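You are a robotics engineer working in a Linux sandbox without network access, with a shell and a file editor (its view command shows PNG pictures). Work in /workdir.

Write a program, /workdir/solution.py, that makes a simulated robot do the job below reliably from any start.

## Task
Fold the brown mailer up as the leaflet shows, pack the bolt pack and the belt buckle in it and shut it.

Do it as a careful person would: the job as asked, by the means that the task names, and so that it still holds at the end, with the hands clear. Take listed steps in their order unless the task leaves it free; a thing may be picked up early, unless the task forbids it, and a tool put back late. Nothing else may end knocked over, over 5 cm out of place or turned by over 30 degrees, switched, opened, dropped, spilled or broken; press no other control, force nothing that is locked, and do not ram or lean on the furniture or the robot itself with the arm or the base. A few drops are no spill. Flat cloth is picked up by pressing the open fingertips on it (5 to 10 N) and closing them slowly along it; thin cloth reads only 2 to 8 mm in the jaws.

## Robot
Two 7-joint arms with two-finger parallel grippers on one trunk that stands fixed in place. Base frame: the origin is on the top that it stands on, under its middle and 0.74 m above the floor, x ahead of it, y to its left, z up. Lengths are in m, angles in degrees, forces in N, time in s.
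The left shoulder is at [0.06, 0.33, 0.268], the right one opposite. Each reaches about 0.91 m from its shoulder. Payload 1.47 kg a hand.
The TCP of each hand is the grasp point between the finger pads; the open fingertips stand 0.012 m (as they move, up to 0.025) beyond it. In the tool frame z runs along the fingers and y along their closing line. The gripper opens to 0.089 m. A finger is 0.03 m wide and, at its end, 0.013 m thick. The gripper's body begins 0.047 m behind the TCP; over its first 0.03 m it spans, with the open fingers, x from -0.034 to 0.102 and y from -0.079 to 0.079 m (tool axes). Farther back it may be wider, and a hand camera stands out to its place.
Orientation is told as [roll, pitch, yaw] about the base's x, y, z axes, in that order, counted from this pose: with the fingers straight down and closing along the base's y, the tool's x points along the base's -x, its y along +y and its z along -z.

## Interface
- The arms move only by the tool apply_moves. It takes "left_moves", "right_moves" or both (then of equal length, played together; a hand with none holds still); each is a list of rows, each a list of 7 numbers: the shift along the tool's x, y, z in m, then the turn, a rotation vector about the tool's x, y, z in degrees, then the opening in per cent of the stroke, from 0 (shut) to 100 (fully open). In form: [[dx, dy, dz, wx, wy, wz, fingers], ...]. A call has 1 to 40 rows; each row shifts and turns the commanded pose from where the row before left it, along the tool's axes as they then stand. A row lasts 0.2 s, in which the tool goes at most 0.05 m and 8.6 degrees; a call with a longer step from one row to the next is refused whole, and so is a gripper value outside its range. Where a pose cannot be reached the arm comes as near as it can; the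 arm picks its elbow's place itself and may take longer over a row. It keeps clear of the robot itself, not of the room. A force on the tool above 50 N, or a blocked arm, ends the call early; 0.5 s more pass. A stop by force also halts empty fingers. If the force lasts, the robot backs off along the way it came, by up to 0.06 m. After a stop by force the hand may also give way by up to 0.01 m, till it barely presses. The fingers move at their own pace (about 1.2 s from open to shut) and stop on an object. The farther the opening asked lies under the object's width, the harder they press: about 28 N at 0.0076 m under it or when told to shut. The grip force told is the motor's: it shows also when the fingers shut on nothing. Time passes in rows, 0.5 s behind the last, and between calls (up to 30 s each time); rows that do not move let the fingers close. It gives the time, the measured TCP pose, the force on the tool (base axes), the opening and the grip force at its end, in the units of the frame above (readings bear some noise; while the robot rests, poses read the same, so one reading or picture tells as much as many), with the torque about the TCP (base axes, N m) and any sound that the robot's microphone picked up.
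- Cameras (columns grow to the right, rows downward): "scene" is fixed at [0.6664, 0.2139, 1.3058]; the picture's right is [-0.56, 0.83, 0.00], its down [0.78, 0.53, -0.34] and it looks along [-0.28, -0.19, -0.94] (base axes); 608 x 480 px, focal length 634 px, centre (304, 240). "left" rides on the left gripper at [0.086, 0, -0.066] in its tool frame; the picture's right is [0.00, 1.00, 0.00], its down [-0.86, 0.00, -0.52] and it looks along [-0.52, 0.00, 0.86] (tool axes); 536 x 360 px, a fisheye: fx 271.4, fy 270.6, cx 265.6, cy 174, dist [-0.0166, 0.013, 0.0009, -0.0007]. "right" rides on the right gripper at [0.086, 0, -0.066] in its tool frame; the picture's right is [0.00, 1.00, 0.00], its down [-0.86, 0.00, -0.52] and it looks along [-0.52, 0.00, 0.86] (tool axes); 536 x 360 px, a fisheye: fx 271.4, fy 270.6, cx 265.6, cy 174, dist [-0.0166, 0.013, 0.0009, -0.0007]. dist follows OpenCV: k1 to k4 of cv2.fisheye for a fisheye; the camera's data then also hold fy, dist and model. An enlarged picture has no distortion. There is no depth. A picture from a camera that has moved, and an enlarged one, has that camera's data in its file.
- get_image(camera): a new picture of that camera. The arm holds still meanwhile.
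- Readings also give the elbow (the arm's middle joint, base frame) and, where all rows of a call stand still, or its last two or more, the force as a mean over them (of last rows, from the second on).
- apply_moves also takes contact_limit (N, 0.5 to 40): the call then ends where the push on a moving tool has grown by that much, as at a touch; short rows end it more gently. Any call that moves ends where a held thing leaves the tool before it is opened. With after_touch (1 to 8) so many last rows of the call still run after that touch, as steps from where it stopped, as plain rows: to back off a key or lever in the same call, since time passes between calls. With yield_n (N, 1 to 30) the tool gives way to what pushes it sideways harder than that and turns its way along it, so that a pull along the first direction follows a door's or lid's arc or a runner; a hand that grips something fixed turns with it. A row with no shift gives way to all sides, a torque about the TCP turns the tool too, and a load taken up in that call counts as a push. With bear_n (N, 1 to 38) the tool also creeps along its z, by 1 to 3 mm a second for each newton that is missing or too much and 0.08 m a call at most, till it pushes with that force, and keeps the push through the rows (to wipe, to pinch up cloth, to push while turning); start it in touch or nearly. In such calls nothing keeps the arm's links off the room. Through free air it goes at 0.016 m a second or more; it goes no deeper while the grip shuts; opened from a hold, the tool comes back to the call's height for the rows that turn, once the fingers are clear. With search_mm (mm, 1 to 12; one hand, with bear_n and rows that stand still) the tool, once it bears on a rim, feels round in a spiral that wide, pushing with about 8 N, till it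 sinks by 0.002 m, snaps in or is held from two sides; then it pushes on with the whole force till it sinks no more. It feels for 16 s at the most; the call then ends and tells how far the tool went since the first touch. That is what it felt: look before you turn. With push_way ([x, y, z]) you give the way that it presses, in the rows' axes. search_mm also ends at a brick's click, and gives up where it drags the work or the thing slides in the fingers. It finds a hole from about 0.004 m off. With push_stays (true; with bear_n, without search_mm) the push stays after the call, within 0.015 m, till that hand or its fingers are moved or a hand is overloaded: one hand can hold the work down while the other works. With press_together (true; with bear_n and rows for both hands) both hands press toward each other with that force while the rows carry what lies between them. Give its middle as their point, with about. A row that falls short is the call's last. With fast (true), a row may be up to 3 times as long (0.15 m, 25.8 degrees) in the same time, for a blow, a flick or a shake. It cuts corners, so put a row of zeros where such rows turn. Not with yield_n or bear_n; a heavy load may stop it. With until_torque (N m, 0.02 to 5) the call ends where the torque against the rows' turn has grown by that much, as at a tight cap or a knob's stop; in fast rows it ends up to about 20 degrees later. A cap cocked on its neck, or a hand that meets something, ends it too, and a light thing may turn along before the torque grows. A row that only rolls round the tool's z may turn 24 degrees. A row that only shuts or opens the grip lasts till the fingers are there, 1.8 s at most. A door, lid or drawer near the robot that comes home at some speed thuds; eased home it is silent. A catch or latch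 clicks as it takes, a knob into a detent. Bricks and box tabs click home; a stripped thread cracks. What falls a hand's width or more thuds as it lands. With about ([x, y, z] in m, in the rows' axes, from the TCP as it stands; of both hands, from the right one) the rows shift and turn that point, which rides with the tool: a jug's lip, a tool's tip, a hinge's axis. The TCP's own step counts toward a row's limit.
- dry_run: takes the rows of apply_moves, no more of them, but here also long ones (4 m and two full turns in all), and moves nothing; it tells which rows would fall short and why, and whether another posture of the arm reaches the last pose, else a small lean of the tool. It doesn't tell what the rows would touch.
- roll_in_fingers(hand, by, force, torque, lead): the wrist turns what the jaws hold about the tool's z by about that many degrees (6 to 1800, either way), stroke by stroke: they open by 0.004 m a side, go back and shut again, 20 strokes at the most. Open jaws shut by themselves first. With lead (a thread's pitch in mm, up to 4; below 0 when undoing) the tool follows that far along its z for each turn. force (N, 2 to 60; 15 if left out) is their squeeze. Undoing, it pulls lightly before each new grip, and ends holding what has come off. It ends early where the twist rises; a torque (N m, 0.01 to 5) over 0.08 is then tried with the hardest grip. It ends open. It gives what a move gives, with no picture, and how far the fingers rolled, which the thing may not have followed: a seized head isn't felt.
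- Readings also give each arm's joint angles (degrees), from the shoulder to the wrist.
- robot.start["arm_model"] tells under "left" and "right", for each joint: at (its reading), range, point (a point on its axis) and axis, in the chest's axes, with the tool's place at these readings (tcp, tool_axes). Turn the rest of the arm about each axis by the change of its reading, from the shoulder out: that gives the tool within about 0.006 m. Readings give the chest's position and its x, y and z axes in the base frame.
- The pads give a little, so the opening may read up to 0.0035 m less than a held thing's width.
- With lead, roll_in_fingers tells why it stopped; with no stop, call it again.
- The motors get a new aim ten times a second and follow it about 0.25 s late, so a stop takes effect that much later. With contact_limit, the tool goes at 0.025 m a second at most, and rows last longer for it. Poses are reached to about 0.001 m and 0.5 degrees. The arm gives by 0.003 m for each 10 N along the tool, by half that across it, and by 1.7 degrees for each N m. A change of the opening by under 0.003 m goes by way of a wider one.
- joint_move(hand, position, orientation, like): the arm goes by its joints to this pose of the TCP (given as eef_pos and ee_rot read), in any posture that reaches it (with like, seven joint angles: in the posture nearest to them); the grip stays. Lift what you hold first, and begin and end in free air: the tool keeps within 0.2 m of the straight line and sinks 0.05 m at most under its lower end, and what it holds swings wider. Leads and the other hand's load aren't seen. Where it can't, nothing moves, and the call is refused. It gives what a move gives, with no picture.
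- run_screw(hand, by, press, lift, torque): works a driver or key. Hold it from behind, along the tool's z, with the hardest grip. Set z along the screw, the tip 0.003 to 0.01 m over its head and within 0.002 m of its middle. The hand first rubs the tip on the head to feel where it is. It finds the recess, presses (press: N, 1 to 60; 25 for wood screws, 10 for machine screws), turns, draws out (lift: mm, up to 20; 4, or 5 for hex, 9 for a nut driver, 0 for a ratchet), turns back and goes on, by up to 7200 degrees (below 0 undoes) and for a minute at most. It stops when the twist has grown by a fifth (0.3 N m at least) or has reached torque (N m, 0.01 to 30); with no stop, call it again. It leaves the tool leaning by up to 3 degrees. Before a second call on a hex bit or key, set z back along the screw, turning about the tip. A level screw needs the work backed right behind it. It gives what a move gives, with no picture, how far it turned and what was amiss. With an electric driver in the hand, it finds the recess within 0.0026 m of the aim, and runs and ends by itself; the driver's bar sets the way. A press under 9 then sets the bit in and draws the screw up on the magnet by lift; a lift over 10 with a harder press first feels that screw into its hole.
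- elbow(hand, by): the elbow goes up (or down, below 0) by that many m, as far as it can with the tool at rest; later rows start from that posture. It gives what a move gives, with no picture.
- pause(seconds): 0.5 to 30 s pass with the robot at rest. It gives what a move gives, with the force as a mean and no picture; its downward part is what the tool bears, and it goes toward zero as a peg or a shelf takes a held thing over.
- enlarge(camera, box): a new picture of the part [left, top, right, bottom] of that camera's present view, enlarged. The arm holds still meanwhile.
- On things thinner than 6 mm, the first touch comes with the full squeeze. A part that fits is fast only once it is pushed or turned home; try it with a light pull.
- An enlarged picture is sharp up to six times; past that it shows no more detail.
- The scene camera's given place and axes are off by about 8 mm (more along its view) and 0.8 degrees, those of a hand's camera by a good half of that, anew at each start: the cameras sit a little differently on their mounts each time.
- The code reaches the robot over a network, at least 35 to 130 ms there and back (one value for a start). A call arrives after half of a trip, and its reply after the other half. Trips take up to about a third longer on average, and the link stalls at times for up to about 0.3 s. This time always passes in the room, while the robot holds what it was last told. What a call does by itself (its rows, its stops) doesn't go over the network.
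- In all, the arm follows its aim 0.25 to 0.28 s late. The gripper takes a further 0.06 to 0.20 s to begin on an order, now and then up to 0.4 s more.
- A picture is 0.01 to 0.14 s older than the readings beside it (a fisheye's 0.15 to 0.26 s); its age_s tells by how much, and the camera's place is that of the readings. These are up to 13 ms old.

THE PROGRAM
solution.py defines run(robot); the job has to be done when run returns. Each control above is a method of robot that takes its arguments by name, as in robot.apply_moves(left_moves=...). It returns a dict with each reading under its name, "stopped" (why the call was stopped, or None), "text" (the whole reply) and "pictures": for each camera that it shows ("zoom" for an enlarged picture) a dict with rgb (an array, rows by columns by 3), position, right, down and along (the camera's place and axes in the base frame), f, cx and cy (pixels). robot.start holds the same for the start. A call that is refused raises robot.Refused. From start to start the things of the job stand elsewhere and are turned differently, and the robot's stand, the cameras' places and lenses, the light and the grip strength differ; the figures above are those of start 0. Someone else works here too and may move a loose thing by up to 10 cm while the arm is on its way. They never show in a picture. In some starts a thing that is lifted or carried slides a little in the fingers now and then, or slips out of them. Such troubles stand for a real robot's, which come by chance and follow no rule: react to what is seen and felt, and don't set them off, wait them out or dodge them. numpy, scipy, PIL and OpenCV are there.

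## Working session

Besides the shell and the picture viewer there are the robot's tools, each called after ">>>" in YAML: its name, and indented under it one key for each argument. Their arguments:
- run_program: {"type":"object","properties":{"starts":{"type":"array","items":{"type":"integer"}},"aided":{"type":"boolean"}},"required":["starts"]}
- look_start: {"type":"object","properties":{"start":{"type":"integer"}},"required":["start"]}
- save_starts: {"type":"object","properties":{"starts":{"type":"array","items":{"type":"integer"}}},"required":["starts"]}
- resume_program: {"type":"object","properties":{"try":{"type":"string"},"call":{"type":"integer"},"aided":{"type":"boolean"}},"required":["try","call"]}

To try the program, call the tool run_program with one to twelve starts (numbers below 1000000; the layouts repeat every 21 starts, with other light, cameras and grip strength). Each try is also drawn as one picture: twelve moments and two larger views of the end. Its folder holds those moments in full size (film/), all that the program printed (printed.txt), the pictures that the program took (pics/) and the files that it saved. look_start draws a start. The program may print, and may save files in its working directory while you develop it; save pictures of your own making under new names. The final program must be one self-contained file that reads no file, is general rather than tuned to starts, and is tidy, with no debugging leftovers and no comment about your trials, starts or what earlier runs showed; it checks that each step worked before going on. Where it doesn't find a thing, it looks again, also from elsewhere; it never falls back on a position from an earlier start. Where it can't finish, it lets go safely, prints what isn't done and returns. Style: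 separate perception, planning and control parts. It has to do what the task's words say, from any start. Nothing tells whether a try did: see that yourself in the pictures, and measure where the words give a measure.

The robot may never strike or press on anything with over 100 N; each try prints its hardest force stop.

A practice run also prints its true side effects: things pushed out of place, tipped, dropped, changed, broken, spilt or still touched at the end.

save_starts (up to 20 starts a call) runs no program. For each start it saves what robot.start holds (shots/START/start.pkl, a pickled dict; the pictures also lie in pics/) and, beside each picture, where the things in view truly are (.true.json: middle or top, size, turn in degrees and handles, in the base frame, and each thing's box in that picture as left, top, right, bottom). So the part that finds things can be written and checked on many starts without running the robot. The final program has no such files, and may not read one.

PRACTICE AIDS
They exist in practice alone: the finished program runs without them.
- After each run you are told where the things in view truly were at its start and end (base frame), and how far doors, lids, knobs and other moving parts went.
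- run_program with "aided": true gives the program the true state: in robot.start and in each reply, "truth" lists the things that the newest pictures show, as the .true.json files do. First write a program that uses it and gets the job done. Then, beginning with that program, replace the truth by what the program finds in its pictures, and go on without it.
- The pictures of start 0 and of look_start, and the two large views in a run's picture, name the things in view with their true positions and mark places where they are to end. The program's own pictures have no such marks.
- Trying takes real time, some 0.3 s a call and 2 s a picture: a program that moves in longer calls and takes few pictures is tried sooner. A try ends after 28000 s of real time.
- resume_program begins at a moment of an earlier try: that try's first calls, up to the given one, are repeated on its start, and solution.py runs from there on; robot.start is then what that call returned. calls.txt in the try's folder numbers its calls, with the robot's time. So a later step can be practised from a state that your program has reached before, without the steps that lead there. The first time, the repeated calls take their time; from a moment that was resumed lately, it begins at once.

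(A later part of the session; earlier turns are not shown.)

```bash
cd /workdir; cat src/b_arm.py; cat src/e_control.py
```

```text
# ====================================================================== planning: the arms

# The right arm stretched upwards, from its shoulder; the left arm is its mirror image.
JOINT_POINTS = np.array([[0, 0, 0], [0, 0, 0], [0, 0, .293], [.0525, 0, .293], [-.025, 0, .6355],
                         [-.025, 0, .6355], [-.101, 0, .7325]])
TCP_POINT, TCP_AXES = np.array([-.101, 0, .8825]), np.diag([-1., -1., 1.])
JOINT_LOW = np.array([-175, -116, -175, -3, -175, -95, -175.])
JOINT_HIGH = np.array([175, 118, 175, 181, 175, 178, 175.])
LEVERAGE = np.array([1, 1, 1, 1, .5, .7, .3])
SHOULDER = {'left': np.array([.06, .33, .268]), 'right': np.array([.06, -.33, .268])}
# Spheres that cover the links (link, x, y, z, radius) and the hand (x, y, z, radius in tool axes).
LINK_SPHERES = np.array([
    [0, 0, 0, -.22, .052], [0, 0, 0, -.15, .048], [1, 0, 0, -.07, .047], [1, 0, 0, 0, .047], [1, 0, .03, 0, .047],
    [2, 0, .08, 0, .047], [2, 0, .085, .06, .042], [2, 0, .075, .11, .047], [2, 0, .03, .14, .045],
    [2, 0, 0, .085, .057], [2, 0, 0, .12, .058], [2, 0, 0, .16, .053],
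    [3, 0, 0, .21, .044], [3, .025, .005, .255, .043], [3, .0525, .02, .293, .045],
    [3, .0525, -.02, .293, .045], [4, .0525, -.085, .293, .048], [4, .015, -.09, .33, .048],
    [4, -.02, -.08, .37, .048], [4, -.025, -.02, .4, .042], [4, -.025, 0, .44, .04], [4, -.025, 0, .48, .04],
    [5, -.025, -.01, .5, .04], [5, -.025, -.045, .54, .032], [5, -.025, -.058, .59, .03],
    [5, -.025, -.045, .6355, .04], [6, -.025, .015, .6355, .042], [6, -.06, .01, .6355, .042],
    [6, -.101, 0, .625, .042], [6, -.101, 0, .68, .04], [6, -.101, 0, .73, .04]])
HAND_SPHERES = np.array([
    [0, 0, -.115, .04], [0, .022, -.075, .032], [0, -.022, -.075, .032], [0, .07, -.053, .014],
    [0, -.07, -.053, .014], [0, .055, -.07, .014], [0, -.055, -.07, .014], [.088, 0, -.07, .018],
    [.06, 0, -.095, .012], [-.058, 0, -.1, .025], [0, 0, -.03, .025], [0, 0, .005, .018],
    [0, .038, .014, .022], [0, -.038, .014, .022]])
RADIUS = np.r_[LINK_SPHERES[:, 4], HAND_SPHERES[:, 3]]
LINK = np.r_[LINK_SPHERES[:, 0], np.full(len(HAND_SPHERES), 7)].astype(int)
FINGER = np.arange(len(LINK)) >= len(LINK) - 4
# By how much the hand may come closer to each part than the arm may.
AT_WORK, AT_PACKING, AT_TABLE, IN_AIR = (dict(table=a, tray=b, lid=c) for a, b, c in ((1, 1, 1), (1, 1, .015), (1, 0, 0), (0, 0, 0)))


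def handedness(arm):
    return -1 if arm == 'left' else 1


def chain(arm, joints):
    """Rotation and shift of each link for a batch of postures."""
    q = np.radians(np.atleast_2d(joints))
    R, t = np.empty((8, len(q), 3, 3)), np.empty((8, len(q), 3))
    R[0], t[0] = np.eye(3), SHOULDER[arm]
    for i in range(7):
        step, c, s = np.zeros((len(q), 3, 3)), np.cos(q[:, i]), np.sin(q[:, i])
        a, b, s = (0, 1, s * handedness(arm)) if i % 2 == 0 else (2, 0, s)
        step[:, a, a], step[:, b, b], step[:, b, a], step[:, a, b], step[:, 3 - a - b, 3 - a - b] = c, c, s, -s, 1
        R[i + 1] = R[i] @ step
        t[i + 1] = t[i] + (R[i] - R[i + 1]) @ JOINT_POINTS[i]
    return R, t


def tool_pose(arm, joints):
    R, t = chain(arm, joints)
    return R[7] @ TCP_POINT + t[7], R[7] @ TCP_AXES


def solve(arm, hand, joints, rounds):
    """Least-motion inverse kinematics from a batch of postures; also tells which of them arrive."""
    q = np.array(np.atleast_2d(joints), float)
    for k in range(rounds + 1):
        R, t = chain(arm, q)
        tcp = R[7] @ TCP_POINT + t[7]
        miss = np.c_[hand.p - tcp, .3 * Rotation.from_matrix(hand.R @ (R[7] @ TCP_AXES).transpose(0, 2, 1)).as_rotvec()]
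        worst = np.abs(miss).max(1)
        if k == rounds or worst.max() < 2e-4:
            return q, worst < 6e-4
        axes = np.stack([R[i][:, :, 1] if i % 2 else R[i][:, :, 2] * handedness(arm) for i in range(7)], 1)
        levers = tcp[:, None] - np.stack([R[i] @ JOINT_POINTS[i] + t[i] for i in range(7)], 1)
        J = np.concatenate([np.cross(axes, levers), .3 * axes], 2)
        dq = (J @ np.linalg.solve(J.transpose(0, 2, 1) @ J + 1e-5 * np.eye(6), miss[..., None]))[..., 0]
        dq *= np.minimum(1, .4 / (np.abs(dq).max(1, keepdims=True) + 1e-9))
        q = np.clip(q + np.degrees(dq), JOINT_LOW, JOINT_HIGH)


def spheres(arm, joints):
    R, t = chain(arm, joints)
    centres = np.vstack([LINK_SPHERES[:, 1:4] * [1, handedness(arm), 1], TCP_POINT + HAND_SPHERES[:, :3] @ TCP_AXES.T])
    return np.einsum('knij,kj->nki', R[LINK], centres) + t[LINK].transpose(1, 0, 2)


def outwards(arm, joints):
    """How far all of the arm is out on its own side of the trunk."""
    return (-handedness(arm) * spheres(arm, joints)[0, :, 1] - RADIUS).min()


def box_gap(centres, low, high):
    outside = np.maximum(np.asarray(low) - centres, centres - np.asarray(high))
    return np.linalg.norm(np.maximum(outside, 0), axis=-1) + np.minimum(outside.max(-1), 0)


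def sphere_gap(a, radius_a, b, radius_b):
    square = (a * a).sum(-1)[:, :, None] + (b * b).sum(-1)[:, None] - 2 * a @ b.transpose(0, 2, 1)
    return (np.sqrt(np.maximum(square, 0)) - radius_a[:, None] - radius_b).min((1, 2))


class Room:
    """What the arms have to keep clear of, told from the table's front left corner."""

    def __init__(self, front=.37, end=.45):
        self.front, self.end = front, end
        self.fixed = [((front - .235, end + .02, -1), (front - .2, end + .06, 2)),        # shelf posts
                      ((-1, end + .02, -1), (front - .585, end + .06, 2)),
                      ((-1, end + .02, .24), (front - .2, 2, .295)),                      # shelf boards and their load
                      ((-1, end + .04, -1), (front - .255, 2, .365)),
                      ((-1, end + .02, .695), (front - .2, 2, .76)),
                      ((-1, -2, -1), (front - .68, 2, 2)),                                # wall
                      ((-1, -.25, -1), (front - .47, .25, .33)),                          # leaflets
                      ((-1, -1.2, -1), (front - .42, end - .95, .33)),
                      ((-.02, -.02, -1), (.02, .02, 1.2)), ((-.07, -.035, -1), (.075, .035, .115))]   # trunk
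        self.table = ((-1, -2, -.1), (front, end, .035))
        self.work = []         # the parts of the mailer: name, axes, origin and the corners of a box in these axes

    def depth_in_work(self, point):
        return max((-box_gap((point - origin) @ axes, *box) for _, axes, origin, box in self.work), default=0)

    def gaps(self, arm, joints, other, at=IN_AIR):
        """The clearance to each obstacle in each posture. Without a posture for the other arm, only its fixed column counts."""
        c = spheres(arm, joints)
        moving, body = LINK >= 2, (LINK == 7) & ~FINGER
        steadiness = np.where(LINK == 2, 2, 1)        # close to the shoulder, half the clearance is as good
        gaps = [((box_gap(c, *box) - RADIUS) * steadiness)[:, moving].min(1) for box in self.fixed]
        gaps.append((box_gap(c[:, body], (-1, -2, -.04), (self.front, self.end, -.008)) - RADIUS[body]).min(1))
        for name, axes, origin, box in [('table', np.eye(3), 0, self.table)] + self.work:
            gaps.append((box_gap((c - origin) @ axes, *box) - RADIUS + at[name] * (LINK == 7))[:, LINK >= 3].min(1))
        gaps += [(box_gap(c, (.044, y, -1), (.076, y, .132)) - .051 - RADIUS)[:, LINK == 7].min(1) for y in (.33, -.33)]    # the arms' feet
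        for a, b in ((LINK >= 5, LINK <= 2), (LINK == 7, (LINK == 3) | (LINK == 4))):
            gaps.append(sphere_gap(c[:, a], RADIUS[a], c[:, b], RADIUS[b]))
        there, joints = (LINK <= 1, np.zeros(7)) if other is None else (LINK >= 0, other)
        wary = RADIUS + .012 * (LINK == 2)            # the robot itself keeps farther off the shoulders
        gaps.append(sphere_gap(c[:, moving], wary[moving], spheres(OTHER[arm], joints)[:, there], wary[there]))
        return np.array(gaps)


def follow(arm, joints, path):
    """The postures along a path of the hand, for a batch of first postures."""
    track, arrived = [], True
    for hand in [path[0]] + between(path, .04, 14):
        joints, good = solve(arm, hand, joints, 5)
        track.append(joints)
        arrived = arrived & good
    return np.array(track), arrived


def comfort(room, arm, track, other, at):
    """A length that grows with clearance and with the distance from joint limits and singular postures."""
    gap = room.gaps(arm, track.reshape(-1, 7), other, at).reshape(-1, *track.shape[:2]).min((0, 1))
    slack = np.minimum(track - JOINT_LOW, JOINT_HIGH - track) + [0, 0, 0, 2, 0, 0, 0]
    shoulder = np.hypot(track[..., 1], np.abs(track[..., 2]) - 90) - 12
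    slack = np.min([slack.min(2), shoulder, track[..., 3] - 15, np.abs(track[..., 5])], (0, 1))
    return np.minimum(np.minimum(gap, .0016 * slack), .04)


def oddness(arm, joints):
    """Grows, in degrees, as postures come near those that the robot replaces by others when it is sent there."""
    q = np.atleast_2d(joints)
    R, t = chain(arm, q)
    to_wrist = R[5] @ JOINT_POINTS[5] + t[5] - SHOULDER[arm]
    to_wrist /= np.linalg.norm(to_wrist, axis=1, keepdims=True)
    elbow_drop = np.hypot(*to_wrist.T[:2]) - np.cross(to_wrist, R[3][:, :, 1])[:, 2]
    wrist_slack = np.minimum(q - JOINT_LOW, JOINT_HIGH - q)[:, 4:].min(1)
    return np.maximum([40 * (elbow_drop - .2), 25 - wrist_slack, 18 - np.abs(q[:, 5]), 45 - q[:, 3]], 0).sum(0)


def best_postures(room, arm, paths, now, other, at, tries=140):
    """(comfort, index of the path, first posture) for ways to work along one of the paths, the best first."""
    seeds = np.random.default_rng(0).uniform([-90, -50, -90, 60, -170, -70, -150], [110, 80, 150, 160, 170, 130, 150], (tries, 7))
    seeds[:tries // 2, 4] *= .35
    seeds[:tries // 2, 5] = 65
    seeds[0] = now
    found = []
    for index, path in enumerate(paths):
        first, good = solve(arm, path[0], seeds, 30)
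        if good.any():
            track, good = follow(arm, first[good], path)
            track = track[:, good]
            if good.any():
                scores = comfort(room, arm, track, other, at)
                costs = 2.5e-5 * np.linalg.norm(track[0] - now, axis=1) + 2e-4 * oddness(arm, track[0]) - scores
                found += [(cost, score, index, first) for cost, score, first in zip(costs, scores, track[0])]
    return [way[1:] for way in sorted(found, key=itemgetter(0))]


class Route:
    """Straight joint moves that take an arm clear of everything from one posture to another."""

    def __init__(self, room, arm, start, goal, other):
        self.room, self.arm, self.other = room, arm, other
        self.ends = np.array([start, goal])
        self.end_gaps = room.gaps(arm, self.ends, other)[:, None]
        self.rng, self.wanted = np.random.default_rng(0), .027
        way = [start, goal] if self.free(start, goal)[0] else self.search()
        self.waypoints = self.shortened(self.smoothed(self.shortened(way)))[1:] if way else []

    def clearance(self, a, b):
        """The least clearance of each move from a to b. What is near at the route's ends counts only if it stays near."""
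        lines = np.linspace(np.atleast_2d(a), np.atleast_2d(b), int(np.abs(b - a).max() / 3) + 3)
        postures = lines.reshape(-1, 7)
        tcp = tool_pose(self.arm, postures)[0].reshape(len(lines), -1, 3)
        direct = np.linalg.norm(tcp - np.linspace(tcp[0], tcp[-1], len(tcp)), axis=2) < .17
        high = tcp[..., 2] > np.minimum(tcp[0, :, 2], tcp[-1, :, 2]) - .04
        gaps = self.room.gaps(self.arm, postures, self.other)
        gaps[gaps > (self.end_gaps - .002 + .0004 * cdist(postures, self.ends, 'chebyshev')).min(2)] = 1
        return np.where(direct & high, gaps.min(0).reshape(len(lines), -1), -1).min(0)

    def free(self, a, b):
        return self.clearance(a, b) > self.wanted

    def search(self):
        """Grows a tree from each end till they meet. The longer that takes, the less clearance will do."""
        rng, branches = self.rng, [[[end]] for end in self.ends]
        for self.wanted in np.interp(range(500), (120, 300), (.027, .013)):
            grown, far = sorted(branches, key=len)
            tips, far_tips = (np.array([branch[-1] for branch in tree]) for tree in (grown, far))
            aims = np.r_[rng.choice(tips, 20), rng.choice(far_tips, 10)] + rng.normal(size=(30, 7)) * rng.uniform(5, 100, (30, 1))
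            aims = np.clip(aims, JOINT_LOW + 8, JOINT_HIGH - 8)
            nearest = cdist(aims * LEVERAGE, tips * LEVERAGE).argmin(1)
            steps = aims - tips[nearest]
            new = tips[nearest] + steps * np.minimum(1, rng.uniform(5, 24, (30, 1)) / np.abs(steps).max(1, keepdims=True))
            good = self.free(tips[nearest], new)
            grown += [grown[i] + [tip] for i, tip in zip(nearest[good], new[good])]
            if good.any():
                apart = cdist(new[good] * LEVERAGE, far_tips * LEVERAGE)
                i, j = np.unravel_index(apart.argmin(), apart.shape)
                link = np.linspace(new[good][i], far_tips[j], int(apart.min() / 30) + 2)
                if self.free(link[:-1], link[1:]).all():
                    return (grown[i - len(apart)] + list(link[1:-1]) + far[j][::-1])[::1 if grown is branches[0] else -1]
        return None

    def shortened(self, way):
        short, i = way[:1], 0
        while i < len(way) - 1:
            i = next(j for j in range(len(way) - 1, i, -1) if j == i + 1 or self.free(way[i], way[j])[0])
            short.append(way[i])
        return short

    def smoothed(self, way):
        """The way with its corners moved to where the legs are short and well clear, and the postures plain."""
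        for spread, i in product((25, 18, 12, 12, 8, 5), range(1, len(way) - 1)):
            if oddness(self.arm, way[i]) < 1 and self.clearance(np.array(way[i - 1:i + 1]), np.array(way[i:i + 2])).min() > .045:
                continue
            steps = self.rng.normal(size=(30, 7)) * spread / LEVERAGE * (self.rng.random((30, 7)) < .5)
            tries = np.clip(np.vstack([way[i], way[i] + steps]), JOINT_LOW + 8, JOINT_HIGH - 8)
            length = sum(np.linalg.norm((tries - way[k]) * LEVERAGE, axis=1) for k in (i - 1, i + 1))
            clear = np.minimum(self.clearance(way[i - 1], tries), self.clearance(tries, way[i + 1]))
            cost = length + 4 * oddness(self.arm, tries) - 4000 * np.minimum(clear, .05)
            way[i] = tries[np.where(clear > self.wanted, cost, np.inf).argmin()]
        return way


def robot_spheres(reading):
    """Spheres that cover both arms and their fingers, as the readings tell them."""
    centres, radii = [], []
    for arm in OTHER:
        joints, half = reading[arm + '_joint angles'], reading[arm + '_gripper_width'] / 2 + .008
        (p,), (R,) = tool_pose(arm, joints)
        centres += [spheres(arm, joints)[0], p + np.array([(0, y, z) for y in (-half, half) for z in (.008, -.02)]) @ R.T]
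        radii += [RADIUS + .004, np.full(4, .021)]
    return np.concatenate(centres), np.concatenate(radii)


# ====================================================================== control

class Arms:
    """Moves the arms and keeps the newest readings."""

    def __init__(self, robot, room):
        self.robot, self.room, self.reply = robot, room, robot.start
        self.aim = {}
        for arm in OTHER:
            self.aim[arm] = self.measured(arm)
        self.clicks = 0
        self.begun = {arm: self.joints(arm) for arm in OTHER}      # the posture in which the present stroke began
        self.shunned = {arm: [] for arm in OTHER}                  # such postures from which the arm did not get through

    def note(self, reply):
        self.reply = reply
        self.clicks += sum(line.count('click') for line in reply['text'].splitlines() if 'heard' in line)

    def measured(self, arm):
        R = Rotation.from_euler('xyz', self.reply[arm + '_ee_rot'], degrees=True).as_matrix() @ FINGERS_DOWN
        width = self.aim[arm].width if arm in self.aim else self.opening(arm)
        return Hand(self.reply[arm + '_eef_pos'], R, width)

    def joints(self, arm):
        return np.array(self.reply[arm + '_joint angles'], float)

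    def opening(self, arm):
        return float(np.clip(self.reply[arm + '_gripper_width'], 0, STROKE))

    def force(self, arm):
        return np.array(self.reply[arm + '_ft_force'], float)

    def rows(self, arm, path):
        rows = []
        for last, hand in zip([self.aim[arm]] + path, path):
            spin = np.degrees(Rotation.from_matrix(last.R.T @ hand.R).as_rotvec())
            rows.append([float(x) for x in (*last.R.T @ (hand.p - last.p), *spin, min(100, 100 * hand.width / STROKE))])
        return {arm + '_moves': rows}

    def gets_through(self, arm, stroke, other_stays=True):
        """Asks the robot itself, and moves nothing."""
        text = self.robot.dry_run(**self.rows(arm, whole(stroke)))['text']
        return 'fall short' not in text or 'other arm' in text and not other_stays

    def move(self, arm, path, step=.012, swing=5, carrying=False, **options):
        """Takes the hand along the path. Tells whether a touch, where one was asked for, ended the move.

        Card may slide out of the fingers, unless the hand is carrying."""
        hands = between([self.aim[arm]] + list(path), step, swing)
        while hands:
            batch, hands = hands[:40], hands[40:]
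            self.note(self.robot.apply_moves(**self.rows(arm, batch), **options))
            self.aim[arm] = batch[-1]
            stopped = self.reply['stopped'] or ''
            short = 'out of reach' in self.reply['text']
            if stopped or short:
                self.aim[arm] = self.measured(arm)
            if short or 'blocked' in stopped:
                self.shunned[arm].append(self.begun[arm])
            if 'changed by as much' in stopped:
                return True
            if 'left the tool' in stopped and not carrying:
                row = re.search(r'row (\d+)', stopped)
                hands = between([self.aim[arm]] + batch[int(row[1]) - 1 if row else -1:] + hands, step, swing)
            elif stopped or short:
                raise Trouble(f'the {arm} arm did not get through: {stopped or "it fell short"}')
        return False

    def reach(self, arm, path, limit=5.):
        """Takes the hand along a path that should be free, and stops if it meets something."""
        if self.move(arm, path, step=.005, contact_limit=limit):
            raise Trouble(f'the {arm} hand has met something in its way')

    def grip(self, arm, width):
        if abs(width - self.aim[arm].width) > .001:
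            self.move(arm, [self.aim[arm].opened(width)])

    def postures(self, arm, paths, other, at, margin):
        """Yields the index of a path and a posture to begin it in, the most comfortable first."""
        for score, index, first in best_postures(self.room, arm, paths, self.joints(arm), other, at):
            if score > margin and (len(paths[index]) == 1 or all(np.abs(first - bad).max() > 20 for bad in self.shunned[arm])):
                yield index, first

    def comfort(self, arm, first, path, other, at):
        track, arrived = follow(arm, first, path)
        return comfort(self.room, arm, track, other, at)[0] if arrived[0] else -np.inf

    def prepare(self, arm, *strokes, either_way=False, at=AT_WORK, margin=.004, aside=-np.inf, clear_of=None):
        """Brings the hand to the start of one of the strokes, in a posture that suits all of it, and gives that stroke.

        With either_way, the hand may also be turned by half a turn about the fingers. The whole arm starts at least
        `aside` out on its own side, and clear of the other arm as it stands or, with clear_of, as it is going to."""
        if self.in_work(arm):
            self.withdraw(arm)
        if either_way:
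            strokes += tuple({name: [hand.flipped() for hand in path] for name, path in s.items()} for s in strokes)
        paths, other = [whole(stroke) for stroke in strokes], self.joints(OTHER[arm])
        found = self.postures(arm, paths, other if clear_of is None else clear_of, at, margin)
        for index, first in islice((way for way in found if outwards(arm, way[1]) > aside), 5):
            if self.go_to(arm, first, paths[index][0]):
                as_planned = np.abs(self.joints(arm) - first).max() < 10
                if len(paths[index]) == 1 or ((as_planned or self.comfort(arm, self.joints(arm), paths[index], other, at) > 0)
                                              and self.gets_through(arm, strokes[index], other_stays=False)):
                    return strokes[index]
                self.shunned[arm].append(first)
        raise NoWay(f'the {arm} arm finds no way to its work')

    def prepare_past(self, arm, strokes, at, margin):
        """Like prepare, but the other arm first goes to where it leaves the most room."""
        paths, other = [whole(stroke) for stroke in strokes], OTHER[arm]
        for index, first in islice(self.postures(arm, paths, None, at, margin), 1):
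            places = [[hand] for place in parking(other, 0.) for hand in (place, place.flipped())]
            parked = [q for _, _, q in best_postures(self.room, other, places, self.joints(other), first, IN_AIR) if outwards(other, q) > .13]
            if parked and self.comfort(arm, first, paths[index], parked[0], at) > margin:
                self.park(other, first)
                return self.prepare(arm, *strokes, at=at, margin=margin)
        raise NoWay(f'the {arm} arm does not reach its work')

    def park(self, arm, clear_of=None):
        """Takes the arm out of the other's way."""
        places = parking(arm, self.aim[arm].width)
        if clear_of is not None or min(np.linalg.norm(place.p - self.aim[arm].p) for place in places) > .02:
            self.prepare(arm, *(dict(park=[place]) for place in places), either_way=True, at=IN_AIR, aside=.13, clear_of=clear_of)

    def go_to(self, arm, posture, hand):
        """Takes the arm round all obstacles to the posture that has its hand at `hand`. Tells whether there was a way.

        The robot may take up another posture than it is asked to, so each leg is checked from the readings."""
        for _ in range(4):
            route = Route(self.room, arm, self.joints(arm), posture, self.joints(OTHER[arm]))
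            for waypoint in route.waypoints:
                if route.clearance(self.joints(arm), waypoint)[0] < .8 * route.wanted:
                    break
                last = waypoint is route.waypoints[-1]
                try:
                    self.swing(arm, waypoint, hand if last else None)
                except self.robot.Refused:
                    return False
                if last:
                    self.begun[arm] = posture
                    self.grip(arm, hand.width)
                    return True
            else:
                break
        return False

    def swing(self, arm, posture, hand=None):
        """Goes to the posture by the joints, with the hand just at `hand` if that is given. A stopped arm goes back."""
        def go(posture, hand=None):
            (p,), (R,) = tool_pose(arm, posture) if hand is None else ([hand.p], [hand.R])
            self.note(self.robot.joint_move(hand=arm, position=p.tolist(), orientation=roll_pitch_yaw(R), like=posture.tolist()))
            self.aim[arm] = self.measured(arm) if self.reply['stopped'] else Hand(p, R, self.aim[arm].width)
            return self.reply['stopped']
        before = self.joints(arm)
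        stopped = go(posture, hand)
        if stopped:
            go(before)
            raise Trouble(f'the {arm} arm was stopped on its way: {stopped}')

    def wait(self, seconds):
        self.note(self.robot.pause(seconds=seconds))

    def feel(self, arm, what, low, high):
        """Checks by the opening that the shut fingers hold what they should."""
        if self.opening(arm) > high:
            self.wait(1)
        if not low < self.opening(arm) < high:
            raise Trouble(f'the {arm} hand has not got {what}')

    def in_work(self, arm):
        return self.room.depth_in_work(self.aim[arm].p) > .008

    def withdraw(self, arm):
        """Opens the fingers and draws the hand out of the work, backwards or else upwards."""
        self.grip(arm, min(STROKE, max(self.opening(arm) + .012, .035)))
        back = -self.aim[arm].R[:, 2]
        for way in (back, UP, unit(UP + U), unit(back + UP)):
            path = [self.aim[arm], self.aim[arm].shifted(.08 * way)]
            gaps = self.room.gaps(arm, follow(arm, self.joints(arm), path)[0][:, 0], None)[:len(self.room.fixed)].min(0)
            if gaps.min() < min(.004, gaps[0] - .001):
                continue
            try:
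                self.move(arm, path[1:], step=.008)
            except (Trouble, self.robot.Refused) as trouble:
                print(trouble)
            if not self.in_work(arm):
                return
        raise Trouble(f'the {arm} hand does not come free')


class Eyes:
    """Takes the hands' cameras to where they see things."""

    def __init__(self, arms):
        self.arms, self.mounts = arms, {arm: np.zeros(6) for arm in OTHER}

    def picture(self, arm):
        self.arms.wait(.5)
        data = self.arms.robot.get_image(camera=arm)['pictures'][arm]
        return Picture(data, self.mounts[arm], robot_spheres(self.arms.reply))

    def pictures(self, arm, target, bearings, distance, rolls=(0, 180, 90, -90)):
        """Pictures of the target, from each of the bearings that the arm can reach."""
        for azimuth, elevation in bearings:
            views = [view_stroke(np.array(target), azimuth, elevation, distance, roll, self.arms.aim[arm].width) for roll in rolls]
            try:
                self.arms.prepare(arm, *views, at=IN_AIR, margin=.015)
                yield self.picture(arm)
            except NoWay:
                continue

    def calibrate(self, arm, mailer):
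        """Finds the flat blank, and from several views of it how the camera truly sits on the hand. Gives the pictures."""
        views = ((-.11, (0, -30)), (0, (-100, -140, -70)), (.11, (0, -30)), (0, (100, 50)))
        for elevations in ((73, 60), (56, 66)):
            pictures = []
            for y, azimuths in views:
                bearings = [(handedness(arm) * a, e) for e in elevations for a in azimuths]
                pictures += islice(self.pictures(arm, (.22, handedness(arm) * y, 0), bearings, .38, rolls=(0,)), 1)
            self.mounts[arm][:] = 0
            if len(pictures) > 1:
                search(mailer, pictures, np.arange(.06, .38, .016), np.arange(-.26, .27, .016), range(0, 360, 9))
                if fit(mailer, pictures, mount=self.mounts[arm]) > .6:
                    return pictures
        raise Trouble('the flat blank is not found')

    def find_mailer(self, mailer, azimuth, folds):
        """Sees where the mailer is and how these folds stand. A fold that isn't as expected is seen from a second side too."""
        target, expected, good = mailer.frame.to_base((0, .03, .02)), {key: mailer[key] for key in folds}, []
        bearings = [(azimuth + a, e) for a, e in ((0, 62), (30, 66), (-30, 66), (0, 48), (70, 70), (-70, 70))]
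        for picture in self.pictures('right', target, bearings, .36):
            if locate_mailer(mailer, good + [picture], expected):
                if good or all(abs(mailer[key] - angle) < 15 for key, angle in expected.items()):
                    return
                good.append(picture)
        if not good:
            raise Trouble('the mailer is not found')

    def find_item(self, item, box, *likely):
        """Looks for the item round the likely places and then all along the table. Tells whether it is found."""
        along_table = sorted(((.2, y) for y in (-.4, -.17, -.04, .09, .2, .38)), key=lambda place: abs(place[1] - likely[0][1]))
        for middle in (*likely, *along_table):
            arm = 'left' if middle[1] > box.y + .05 else 'right'
            away = np.degrees(np.arctan2(middle[1] - SHOULDER[arm][1], middle[0] - SHOULDER[arm][0]))
            bearings = [(away + a, e) for a, e in ((0, 73), (60, 73), (-60, 73), (0, 55), (90, 55), (-90, 55))]
            self.arms.park(OTHER[arm])
            for picture in islice(self.pictures(arm, (*middle[:2], 0), bearings, .32), 2):
                if locate_item(item, picture, middle, .16, box):
                    return True
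        return False
```

```bash
cd /workdir; grep -n "def confirm_item" -A22 src/c_see.py; grep -n "def locate_item" -A45 src/c_see.py; cat dev/t121.py; cat dev/hook.py; cat dev/e13.py dev/e0.py
```

```text
346:def confirm_item(item, picture):
347-    """Tells whether the item still lies much as it did, and takes its exact place."""
348-    x, y, yaw = item.values
349-    return search(item, [picture], around(x, .028, .007), around(y, .028, .007), around(yaw, 12, 6)) > .45 and fit(item, [picture]) > .45
350-
351-
352-def table_edge(pictures, axis, others):
353-    """Where the table ends along the base's x or y, from lines of samples at `others` on the other axis."""
354-    steps = np.arange(.2, .7, .001)
355-    points = np.zeros((len(steps), len(others), 3))
356-    points[..., axis], points[..., 1 - axis] = steps[:, None], others
357-    drops = np.zeros(len(steps))
358-    for picture in pictures:
359-        if picture.eye[axis] < .3:
360-            table, clear = picture.at('table', points), picture.at('clear', points) > .99
361-            drops[6:-6] += ((table[:-12] - table[12:]) * (clear[:-12] & clear[12:])).sum(1)
362-    if drops.max() < .2 * len(others):
363-        raise Trouble("the table's edge is not found")
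364-    near = np.abs(steps - steps[drops.argmax()]) < .012
365-    return float(np.average(steps[near], weights=np.clip(drops[near] - drops.max() / 2, 0, None)))
329:def locate_item(item, picture, middle, span, box):
330-    """Finds the item within `span` of `middle`, on the table or in the box. Tells whether it has."""
331-    best = 0, item.values.copy(), (item.size, item.slabs, item.marks), 0.
332-    for shape, least in zip(item.shapes, (.45, .65, .65)):
333-        item.size, item.slabs, item.marks = shape
334-        score = search(item, [picture], around(middle[0], span, .007), around(middle[1], span, .007), range(0, 360, 12))
335-        item.level = CARD * bool((np.abs(box.from_base(item.frame.origin)[:2]) < (.09, HALF_DEPTH)).all())
336-        if score > least:
337-            share, face_up = fit(item, [picture]), shape is item.shapes[0]
338-            if share > .45 and (face_up or score + share > max(1.35, best[0])):
339-                best = score + share, item.values.copy(), shape, item.level
340-            if face_up:
341-                break
342-    merit, item.values[:], (item.size, item.slabs, item.marks), item.level = best
343-    return merit > 0
344-
345-
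346-def confirm_item(item, picture):
347-    """Tells whether the item still lies much as it did, and takes its exact place."""
348-    x, y, yaw = item.values
349-    return search(item, [picture], around(x, .028, .007), around(y, .028, .007), around(yaw, 12, 6)) > .45 and fit(item, [picture]) > .45
350-
351-
352-def table_edge(pictures, axis, others):
353-    """Where the table ends along the base's x or y, from lines of samples at `others` on the other axis."""
354-    steps = np.arange(.2, .7, .001)
355-    points = np.zeros((len(steps), len(others), 3))
356-    points[..., axis], points[..., 1 - axis] = steps[:, None], others
357-    drops = np.zeros(len(steps))
358-    for picture in pictures:
359-        if picture.eye[axis] < .3:
360-            table, clear = picture.at('table', points), picture.at('clear', points) > .99
361-            drops[6:-6] += ((table[:-12] - table[12:]) * (clear[:-12] & clear[12:])).sum(1)
362-    if drops.max() < .2 * len(others):
363-        raise Trouble("the table's edge is not found")
364-    near = np.abs(steps - steps[drops.argmax()]) < .012
365-    return float(np.average(steps[near], weights=np.clip(drops[near] - drops.max() / 2, 0, None)))
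import glob,pickle,re,os
exec(''.join(open(f).read() for f in sorted(glob.glob('/workdir/src/[a-f]_*.py'))))
np.set_printoptions(precision=3,suppress=True,linewidth=200)
S={}
for f in glob.glob('shots/*/start.pkl'):
    r=pickle.load(open(f,'rb')); S[int(f.split('/')[1])]=(np.array(r['left_joint angles']),'')
for f in sorted(glob.glob('runs/*_start*/joints.txt')):
    L=[l.split() for l in open(f) if l.startswith('J l')]
    s=int(re.search(r'start(\d+)',f)[1]); log=open(f.replace('joints','log')).read()
    if L and float(L[0][-1])<80 and 'RESUMED' not in log:
        part=log.split('STEP 2')[0]; S[s]=(np.array(L[0][3:10],float),S.get(s,(0,''))[1]+' '+f[5:8]+':'+''.join(re.findall(r'ROUTE l (\S+ \d)',part))+(' STOP' if 'STOP' in part else '')+(' OFF' if 'OFF' in part else ''))
pickle.dump({k:v[0] for k,v in S.items()},open('dev/leftq.pkl','wb'))
print(len(S))
for s in sorted(S,key=lambda s:(s%21,s)):
    q,n=S[s]; p=tool_pose('left',q)[0][0]; e=spheres('left',q)[0,14]
    if p[1]>.52 or 'STOP' in n or 'OFF' in n or '0.0' in n: print(s%21,s,q.round(),'tcp',p.round(2),'elbow',e.round(2),n)
import pickle, sys
NP = [0]; JOB = []
def true_pose(r):
    """Pose of the mailer from all pivots that ride with the floor."""
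    m = truth(r, 'brown mailer')
    return np.array([*m['centre'][:2], m['yaw']]) if m else None
def _picture(self, arm):
    self.arms.wait(.5)
    reply = self.arms.robot.get_image(camera=arm); data = reply['pictures'][arm]; NP[0] += 1
    job = JOB[0]; self.last = reply
    pickle.dump(dict(arm=arm, data=data, reading={k: v for k, v in self.arms.reply.items() if k not in ('pictures', 'truth')}, truth=reply.get('truth', []),
                     mount=self.mounts[arm].copy(), mailer=job.mailer.values.copy(), items=[(i.values.copy(), i.level) for i in job.items],
                     who=[sys._getframe(k).f_code.co_name for k in range(1, 6)]), open('p%02d.pkl' % NP[0], 'wb'))
    return Picture(data, self.mounts[arm], robot_spheres(self.arms.reply))
Eyes.picture = _picture
_init = Job.__init__
def _job(self, robot): _init(self, robot); JOB.append(self)
Job.__init__ = _job
def _wrap(cls, name, after):
    f = getattr(cls, name)
    def g(self, *a, **k):
        try: out = f(self, *a, **k)
        except BaseException as e:
            after(self, a, k, e); raise
        after(self, a, k, out); return out
    setattr(cls, name, g)
def _caller(n=3):
    f = sys._getframe(n); names = []
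    while f and len(names) < 2:
        if f.f_code.co_name not in ('g', 'right', 'grip', '<genexpr>', '_predicting', '_dropping'): names.append(f.f_code.co_name)
        f = f.f_back
    return '<'.join(names)
NC = [0]; LAST = ['']
def _note(self, a, k, out):
    r = self.reply; NC[0] += 1
    if r['stopped']: trace('   STOP', r['stopped'][:160])
    for l in r['text'].splitlines():
        if 'heard' in l: trace('   ', l[:100])
_wrap(Arms, 'note', _note)
def _changes(r):
    now = dict(w.split('=') for w in state(r).split() if '=' in w); old = LAST[0] or {}
    if not now: return ''
    LAST[0] = {**old, **now}; m = truth(r, 'brown mailer')
    things = ''
    for n in ('bolt pack', 'belt buckle'):
        t = truth(r, n)
        if t and LAST[0].get(n) != t['centre']: LAST[0][n] = t['centre']; things += f"{n[5:]}{t['centre']}y{t['yaw']:.0f}t{t['tilt']} "
    return things + (f"M{m['centre'][0]:.3f},{m['centre'][1]:.3f},{m['yaw']:.0f}" + (f" tilt{m['tilt']}" if m['tilt'] else '') if m else '') + ' ' + ' '.join(f'{k}={v}' for k, v in now.items() if abs(float(v) - float(old.get(k, 0))) > 1)
def _move(self, a, k, out):
    arm = a[0]; r = self.reply
    trace('  t%.0f %s %s %s F%s w%.4f %s %s' % (r['t'], arm[0], _caller(), sys._getframe(2).f_locals.get('name', '') if sys._getframe(2).f_code.co_name == 'right' else '', np.round(self.force(arm)).astype(int), self.opening(arm), _changes(r), out if out else ''))
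_wrap(Arms, 'move', _move)
def _prepare(self, a, k, out):
    trace('  t%.0f %s prepare %s' % (self.reply['t'], a[0][0], _caller()), out if isinstance(out, BaseException) else np.round(self.joints(a[0])).astype(int))
_wrap(Arms, 'prepare', _prepare)
KEY = lambda k: SHORT({'front': 'front wall', 'back': 'back wall', 'tuck': 'tuck flap'}.get(k, k)) if isinstance(k, str) else ('r' if k[1] > 0 else 'l') + SHORT({'outer': 'outer wall', 'top': 'wall top', 'inner': 'inner wall', 'wing': 'lid wing'}.get(k[0], k[0]))
def _found(self, a, k, out):
    M = a[0] if isinstance(a[0], Mailer) else a[1]; r = self.last; T = true_pose(r); tr = {SHORT(t['name']): t['now'] for t in r.get('truth', []) if 'now' in t and 'mailer' in t['name']}
    trace(' SEEN p%02d' % NP[0], M.values[:3].round(4), 'err', None if T is None else np.r_[(M.values[:2] - T[:2]) * 1000, wrap(M.values[2] - T[2])].round(1),
          ' '.join('%s=%.0f/%s' % (KEY(k), M[k], '%.0f' % tr[KEY(k)] if KEY(k) in tr else '?') for k in PANELS if k != 'floor' and (M[k] or abs(tr.get(KEY(k), 0)) > 2)), out if isinstance(out, BaseException) else '')
_wrap(Eyes, 'find_mailer', _found); _wrap(Eyes, 'calibrate', _found)
def _item(self, a, k, out):
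    it = a[0]; t = truth(self.last, it.name)
    trace(' SEEN p%02d' % NP[0], it.name, it.values.round(4), it.level, [i for i, s in enumerate(it.shapes) if s[2] is it.marks], 'err', t and np.r_[(it.values[:2] - t['centre'][:2]) * 1000, wrap(it.values[2] - t['yaw'])].round(1), out)
_wrap(Eyes, 'find_item', _item)
_fit = fit
def fit(body, pictures, folds=(), mount=None):
    q = _fit(body, pictures, folds, mount); trace('   fit p%02d %s %.2f' % (NP[0], body.name, q), '' if mount is None else (mount * 1000).round(1)); return q
_steps = Job.steps; STOP = [99]; FIRST = [0]
def steps(self):
    def logged(i, name, step):
        def f(*a):
            trace('STEP %d %s t%.0f' % (i, name, self.arms.reply['t']), 'room %.3f %.3f' % (self.room.front, self.room.end) if i == 1 else '')
            pickle.dump(dict(t=self.arms.reply['t'], fixed=[self.mailer.keys.index(k) for k in self.mailer.fixed], mailer=self.mailer.values, items=[(it.values, it.level) for it in self.items], room=(self.room.front, self.room.end), mounts=self.eyes.mounts,
                             free_half=self.free_half, shift=self.shift, bulge=self.bulge, side=self.side, aim={h: (a.p, a.R, a.width) for h, a in self.arms.aim.items()},
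                             hold=self.hold and (self.hold.args[0].__dict__, self.hold.keywords)), open('s%02d_%d.pkl' % (i, self.arms.reply['t']), 'wb'))
            try: step(*a)
            except BaseException as e: trace('TROUBLE', repr(e)); raise
        return f
    return [(name, folds, logged(i, name, step), *a) for i, (name, folds, step, *a) in enumerate(_steps(self))][FIRST[0]:STOP[0]]
Job.steps = steps
def _restore(self, robot):
    _job(self, robot)
    t = robot.start.get('t', 0)
    if t < 1: return
    s = min(STATES, key=lambda s: abs(s['t'] - t) + 50 * np.linalg.norm(np.subtract(s['aim']['right'][0], robot.start['right_eef_pos'])))
    trace('RESUMED at', t, 'state', s['t'], s['step'])
    self.mailer.values[:] = s['mailer']; self.mailer.fixed = {self.mailer.keys[i] for i in s['fixed']} if 'fixed' in s else {k for k in PANELS if self.mailer[k] == 90 and k != 'front'}
    for it, (v, l) in zip(self.items, s['items']): it.values[:] = v; it.level = l
    self.arms.room = Room(*s['room'])
    for h in OTHER:
        self.eyes.mounts[h][:] = s['mounts'][h]; p, R, w = s['aim'][h]; self.arms.aim[h] = Hand(p, np.array(R), w)
    self.shift, self.bulge, self.side = s['shift'], s['bulge'], s['side']
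    self.free_half = s.get('free_half', 1)
    if s['hold']:
        f, kw = s['hold']; self.hold = partial(holder, Frame(f['x'], f['y'], f['yaw'], f['side']), **kw)
    self.mind(); FIRST[0] = s['step']; self.eyes.last = robot.start
Job.__init__ = _restore
def _through(self, arm, stroke, other_stays=True):
    text = self.robot.dry_run(**self.rows(arm, whole(stroke)))['text']
    if 'short' in text: trace('   DRY', len(whole(stroke)), np.round(self.joints(arm)), text[:260])
    return 'fall short' not in text or 'other arm' in text and not other_stays
_move0 = Arms.move
def _predicting(self, arm, path, *a, **k):
    q0, aim = self.joints(arm), self.aim[arm]
    try: return _move0(self, arm, path, *a, **k)
    finally:
        q = self.joints(arm); T = follow(arm, q0, [aim] + list(path))[0][:, 0]
        if np.linalg.norm(self.aim[arm].p - path[-1].p) < .001 and np.abs(T[-1] - q).max() > 8 or self.reply['stopped'] and 'blocked' in self.reply['stopped']:
            trace('   DEV', np.round(q0), np.round(T[-1]), np.round(q), 'J4max %.0f' % T[:, 3].max())
        g = self.room.gaps(arm, q, None)[:8].min()
        if g < .012: trace('   NEAR %.3f' % g, np.round(q))
Arms.move = _predicting
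Arms.gets_through = _through
def _short(self, a, k, out):
    for l in self.reply['text'].splitlines():
        if 'out of reach' in l: trace('   SHORT', l[:200])
_wrap(Arms, 'note', _short)

_swing = Arms.swing
def _swinging(self, arm, posture, hand=None):
    q0 = self.joints(arm)
    try: return _swing(self, arm, posture, hand)
    except BaseException as e: trace('   SWING', repr(e)[:200]); raise
    finally:
        q = self.joints(arm); d = np.abs(q - posture).max(); e = np.linalg.norm(spheres(arm, q) - spheres(arm, posture), axis=2).max()
        L = np.linspace(q0, q, 30); g = self.room.gaps(arm, L, self.joints(OTHER[arm]))
        print('J', arm[0], int(hand is not None), *q0.round(1), *posture.round(1), *q.round(1), '%.3f %.3f %.1f' % (e, g[:10].min(), self.reply['t']), file=JLOG, flush=True)
        if e > .04 or g[:10].min() < .008: trace('   OFF t%.0f' % self.reply['t'], arm[0], 'goal' if hand else 'way', q0.round(), posture.round(), q.round(), 'moved %.3f gap %.3f #%d odd %.0f' % (e, g[:10].min(), g[:10].min(1).argmin(), oddness(arm, posture)[0]))
JLOG = open('joints.txt', 'w')
Arms.swing = _swinging
_route = Route.__init__
def _routing(self, room, arm, start, goal, other):
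    _route(self, room, arm, start, goal, other)
    if self.wanted < .027 or not self.waypoints: trace('   ROUTE', arm[0], '%.3f' % self.wanted, len(self.waypoints), start.round(), goal.round())
Route.__init__ = _routing
STOP[0] = 11
```

```bash
cd /workdir; d=$(ls -d runs/073_start125*); ls $d; grep -n -i "left\|stop" $d/log.txt | head -60 | cut -c1-220; sed -n 1,40p $d/calls.txt | cut -c1-200
```

```text
calls.txt
film
film.png
joints.txt
log.txt
p01.pkl
p02.pkl
p03.pkl
p04.pkl
p05.pkl
p06.pkl
p07.pkl
p08.pkl
p09.pkl
p10.pkl
p11.pkl
p12.pkl
p13.pkl
p14.pkl
p15.pkl
p16.pkl
p17.pkl
p18.pkl
p19.pkl
p20.pkl
p21.pkl
p22.pkl
p23.pkl
p24.pkl
p25.pkl
p26.pkl
p27.pkl
p28.pkl
p29.pkl
p30.pkl
p31.pkl
p32.pkl
p33.pkl
p34.pkl
p35.pkl
p36.pkl
p37.pkl
p38.pkl
p39.pkl
p40.pkl
p41.pkl
p42.pkl
p43.pkl
p44.pkl
p45.pkl
p46.pkl
p47.pkl
p48.pkl
p49.pkl
p50.pkl
p51.pkl
p52.pkl
p53.pkl
p54.pkl
p55.pkl
p56.pkl
p57.pkl
p58.pkl
p59.pkl
p60.pkl
p61.pkl
p62.pkl
p63.pkl
p64.pkl
p65.pkl
p66.pkl
p67.pkl
p68.pkl
p69.pkl
pics
printed.txt
s00_0.pkl
s01_20.pkl
s01_57.pkl
s01_74.pkl
s02_115.pkl
s03_183.pkl
s04_250.pkl
s05_340.pkl
s06_368.pkl
s07_416.pkl
s08_454.pkl
s09_497.pkl
s10_569.pkl
s11_612.pkl
s12_645.pkl
s13_696.pkl
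s14_732.pkl
s15_1049.pkl
s15_791.pkl
s15_889.pkl
s15_990.pkl
s16_1287.pkl
s17_1381.pkl
solution.py
12:   STOP stopped (left hand): the force on the tool passed its limit at 61 N (the readings are from after the stop); the commanded pose is now the measured one
13:   SWING Trouble('the left arm was stopped on its way: stopped (left hand): the force on the tool passed its limit at 61 N (the readings are from after the stop); the commanded pose is now the measured one')
15:  t52 l prepare pictures<calibrate the left arm was stopped on its way: stopped (left hand): the force on the tool passed its limit at 61 N (the readings are from after the stop); the commanded pose is now the measure
16: SEEN p05 [  0.2625   0.0644 102.9459] err [ 1.5  0.4 -0.1]  the left arm was stopped on its way: stopped (left hand): the force on the tool passed its limit at 61 N (the readings are from after the stop); the command
17:TROUBLE Trouble('the left arm was stopped on its way: stopped (left hand): the force on the tool passed its limit at 61 N (the readings are from after the stop); the commanded pose is now the measured one')
23:   STOP stopped (left hand): the force on the tool passed its limit at 50 N (the readings are from after the stop); the commanded pose is now the measured one
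24:   SWING Trouble('the left arm was stopped on its way: stopped (left hand): the force on the tool passed its limit at 50 N (the readings are from after the stop); the commanded pose is now the measured one')
26:  t70 l prepare pictures<calibrate the left arm was stopped on its way: stopped (left hand): the force on the tool passed its limit at 50 N (the readings are from after the stop); the commanded pose is now the measure
27: SEEN p05 [  0.2625   0.0644 102.9459] err [ 1.5  0.4 -0.1]  the left arm was stopped on its way: stopped (left hand): the force on the tool passed its limit at 50 N (the readings are from after the stop); the command
28:TROUBLE Trouble('the left arm was stopped on its way: stopped (left hand): the force on the tool passed its limit at 50 N (the readings are from after the stop); the commanded pose is now the measured one')
56:   STOP stopped in row 4 (right hand): the force on the tool changed by as much as was asked; the commanded pose now lies on the row's line, as far along as the tool go
70:   STOP stopped in row 4 (right hand): the force on the tool changed by as much as was asked; the commanded pose now lies on the row's line, as far along as the tool go
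341:   STOP stopped in row 20 (left hand): the force on the tool changed by as much as was asked; the commanded pose now lies on the row's line, as far along as the tool go
464:   STOP stopped in row 4 (left hand): the arm was blocked (upper arm on something outside); the commanded pose is now the measured one
465:  t1038 l let_go<make_room  F[0 1 0] w0.0559 M0.289,0.008,-60  the left arm did not get through: stopped in row 4 (left hand): the arm was blocked (upper arm on something outside); the commanded pose is now the measu
467:TROUBLE Trouble('the left arm did not get through: stopped in row 4 (left hand): the arm was blocked (upper arm on something outside); the commanded pose is now the measured one')
489:  t1066 l prepare take_hold<make_room the left arm finds no way to its work
554:   STOP stopped in row 20 (right hand): the force on the tool changed by as much as was asked; the commanded pose now lies on the row's line, as far along as the tool g
1 2.5 s joint_move
2 3.6 s pause
3 3.6 s get_image
4 8.3 s joint_move
5 9.3 s pause
6 9.4 s get_image
7 12.2 s joint_move
8 13.2 s pause
9 13.3 s get_image
10 15.5 s joint_move
11 16.5 s pause
12 16.6 s get_image
13 19.6 s joint_move
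14 20.7 s pause
15 20.8 s get_image
16 26.5 s joint_move
17 45.9 s joint_move
18 48.0 s joint_move
19 50.4 s joint_move
20 52.5 s joint_move
21 55.1 s apply_moves
22 57.7 s apply_moves
23 59.0 s joint_move
24 64.3 s joint_move
25 66.7 s joint_move
26 68.3 s joint_move
27 69.5 s joint_move
28 72.1 s apply_moves
29 74.7 s apply_moves
30 75.9 s joint_move
31 78.7 s joint_move
32 81.3 s joint_move
33 82.3 s pause
34 82.5 s get_image
35 85.4 s joint_move
36 86.5 s pause
37 86.5 s get_image
38 88.7 s joint_move
39 89.8 s pause
40 89.8 s get_image
```

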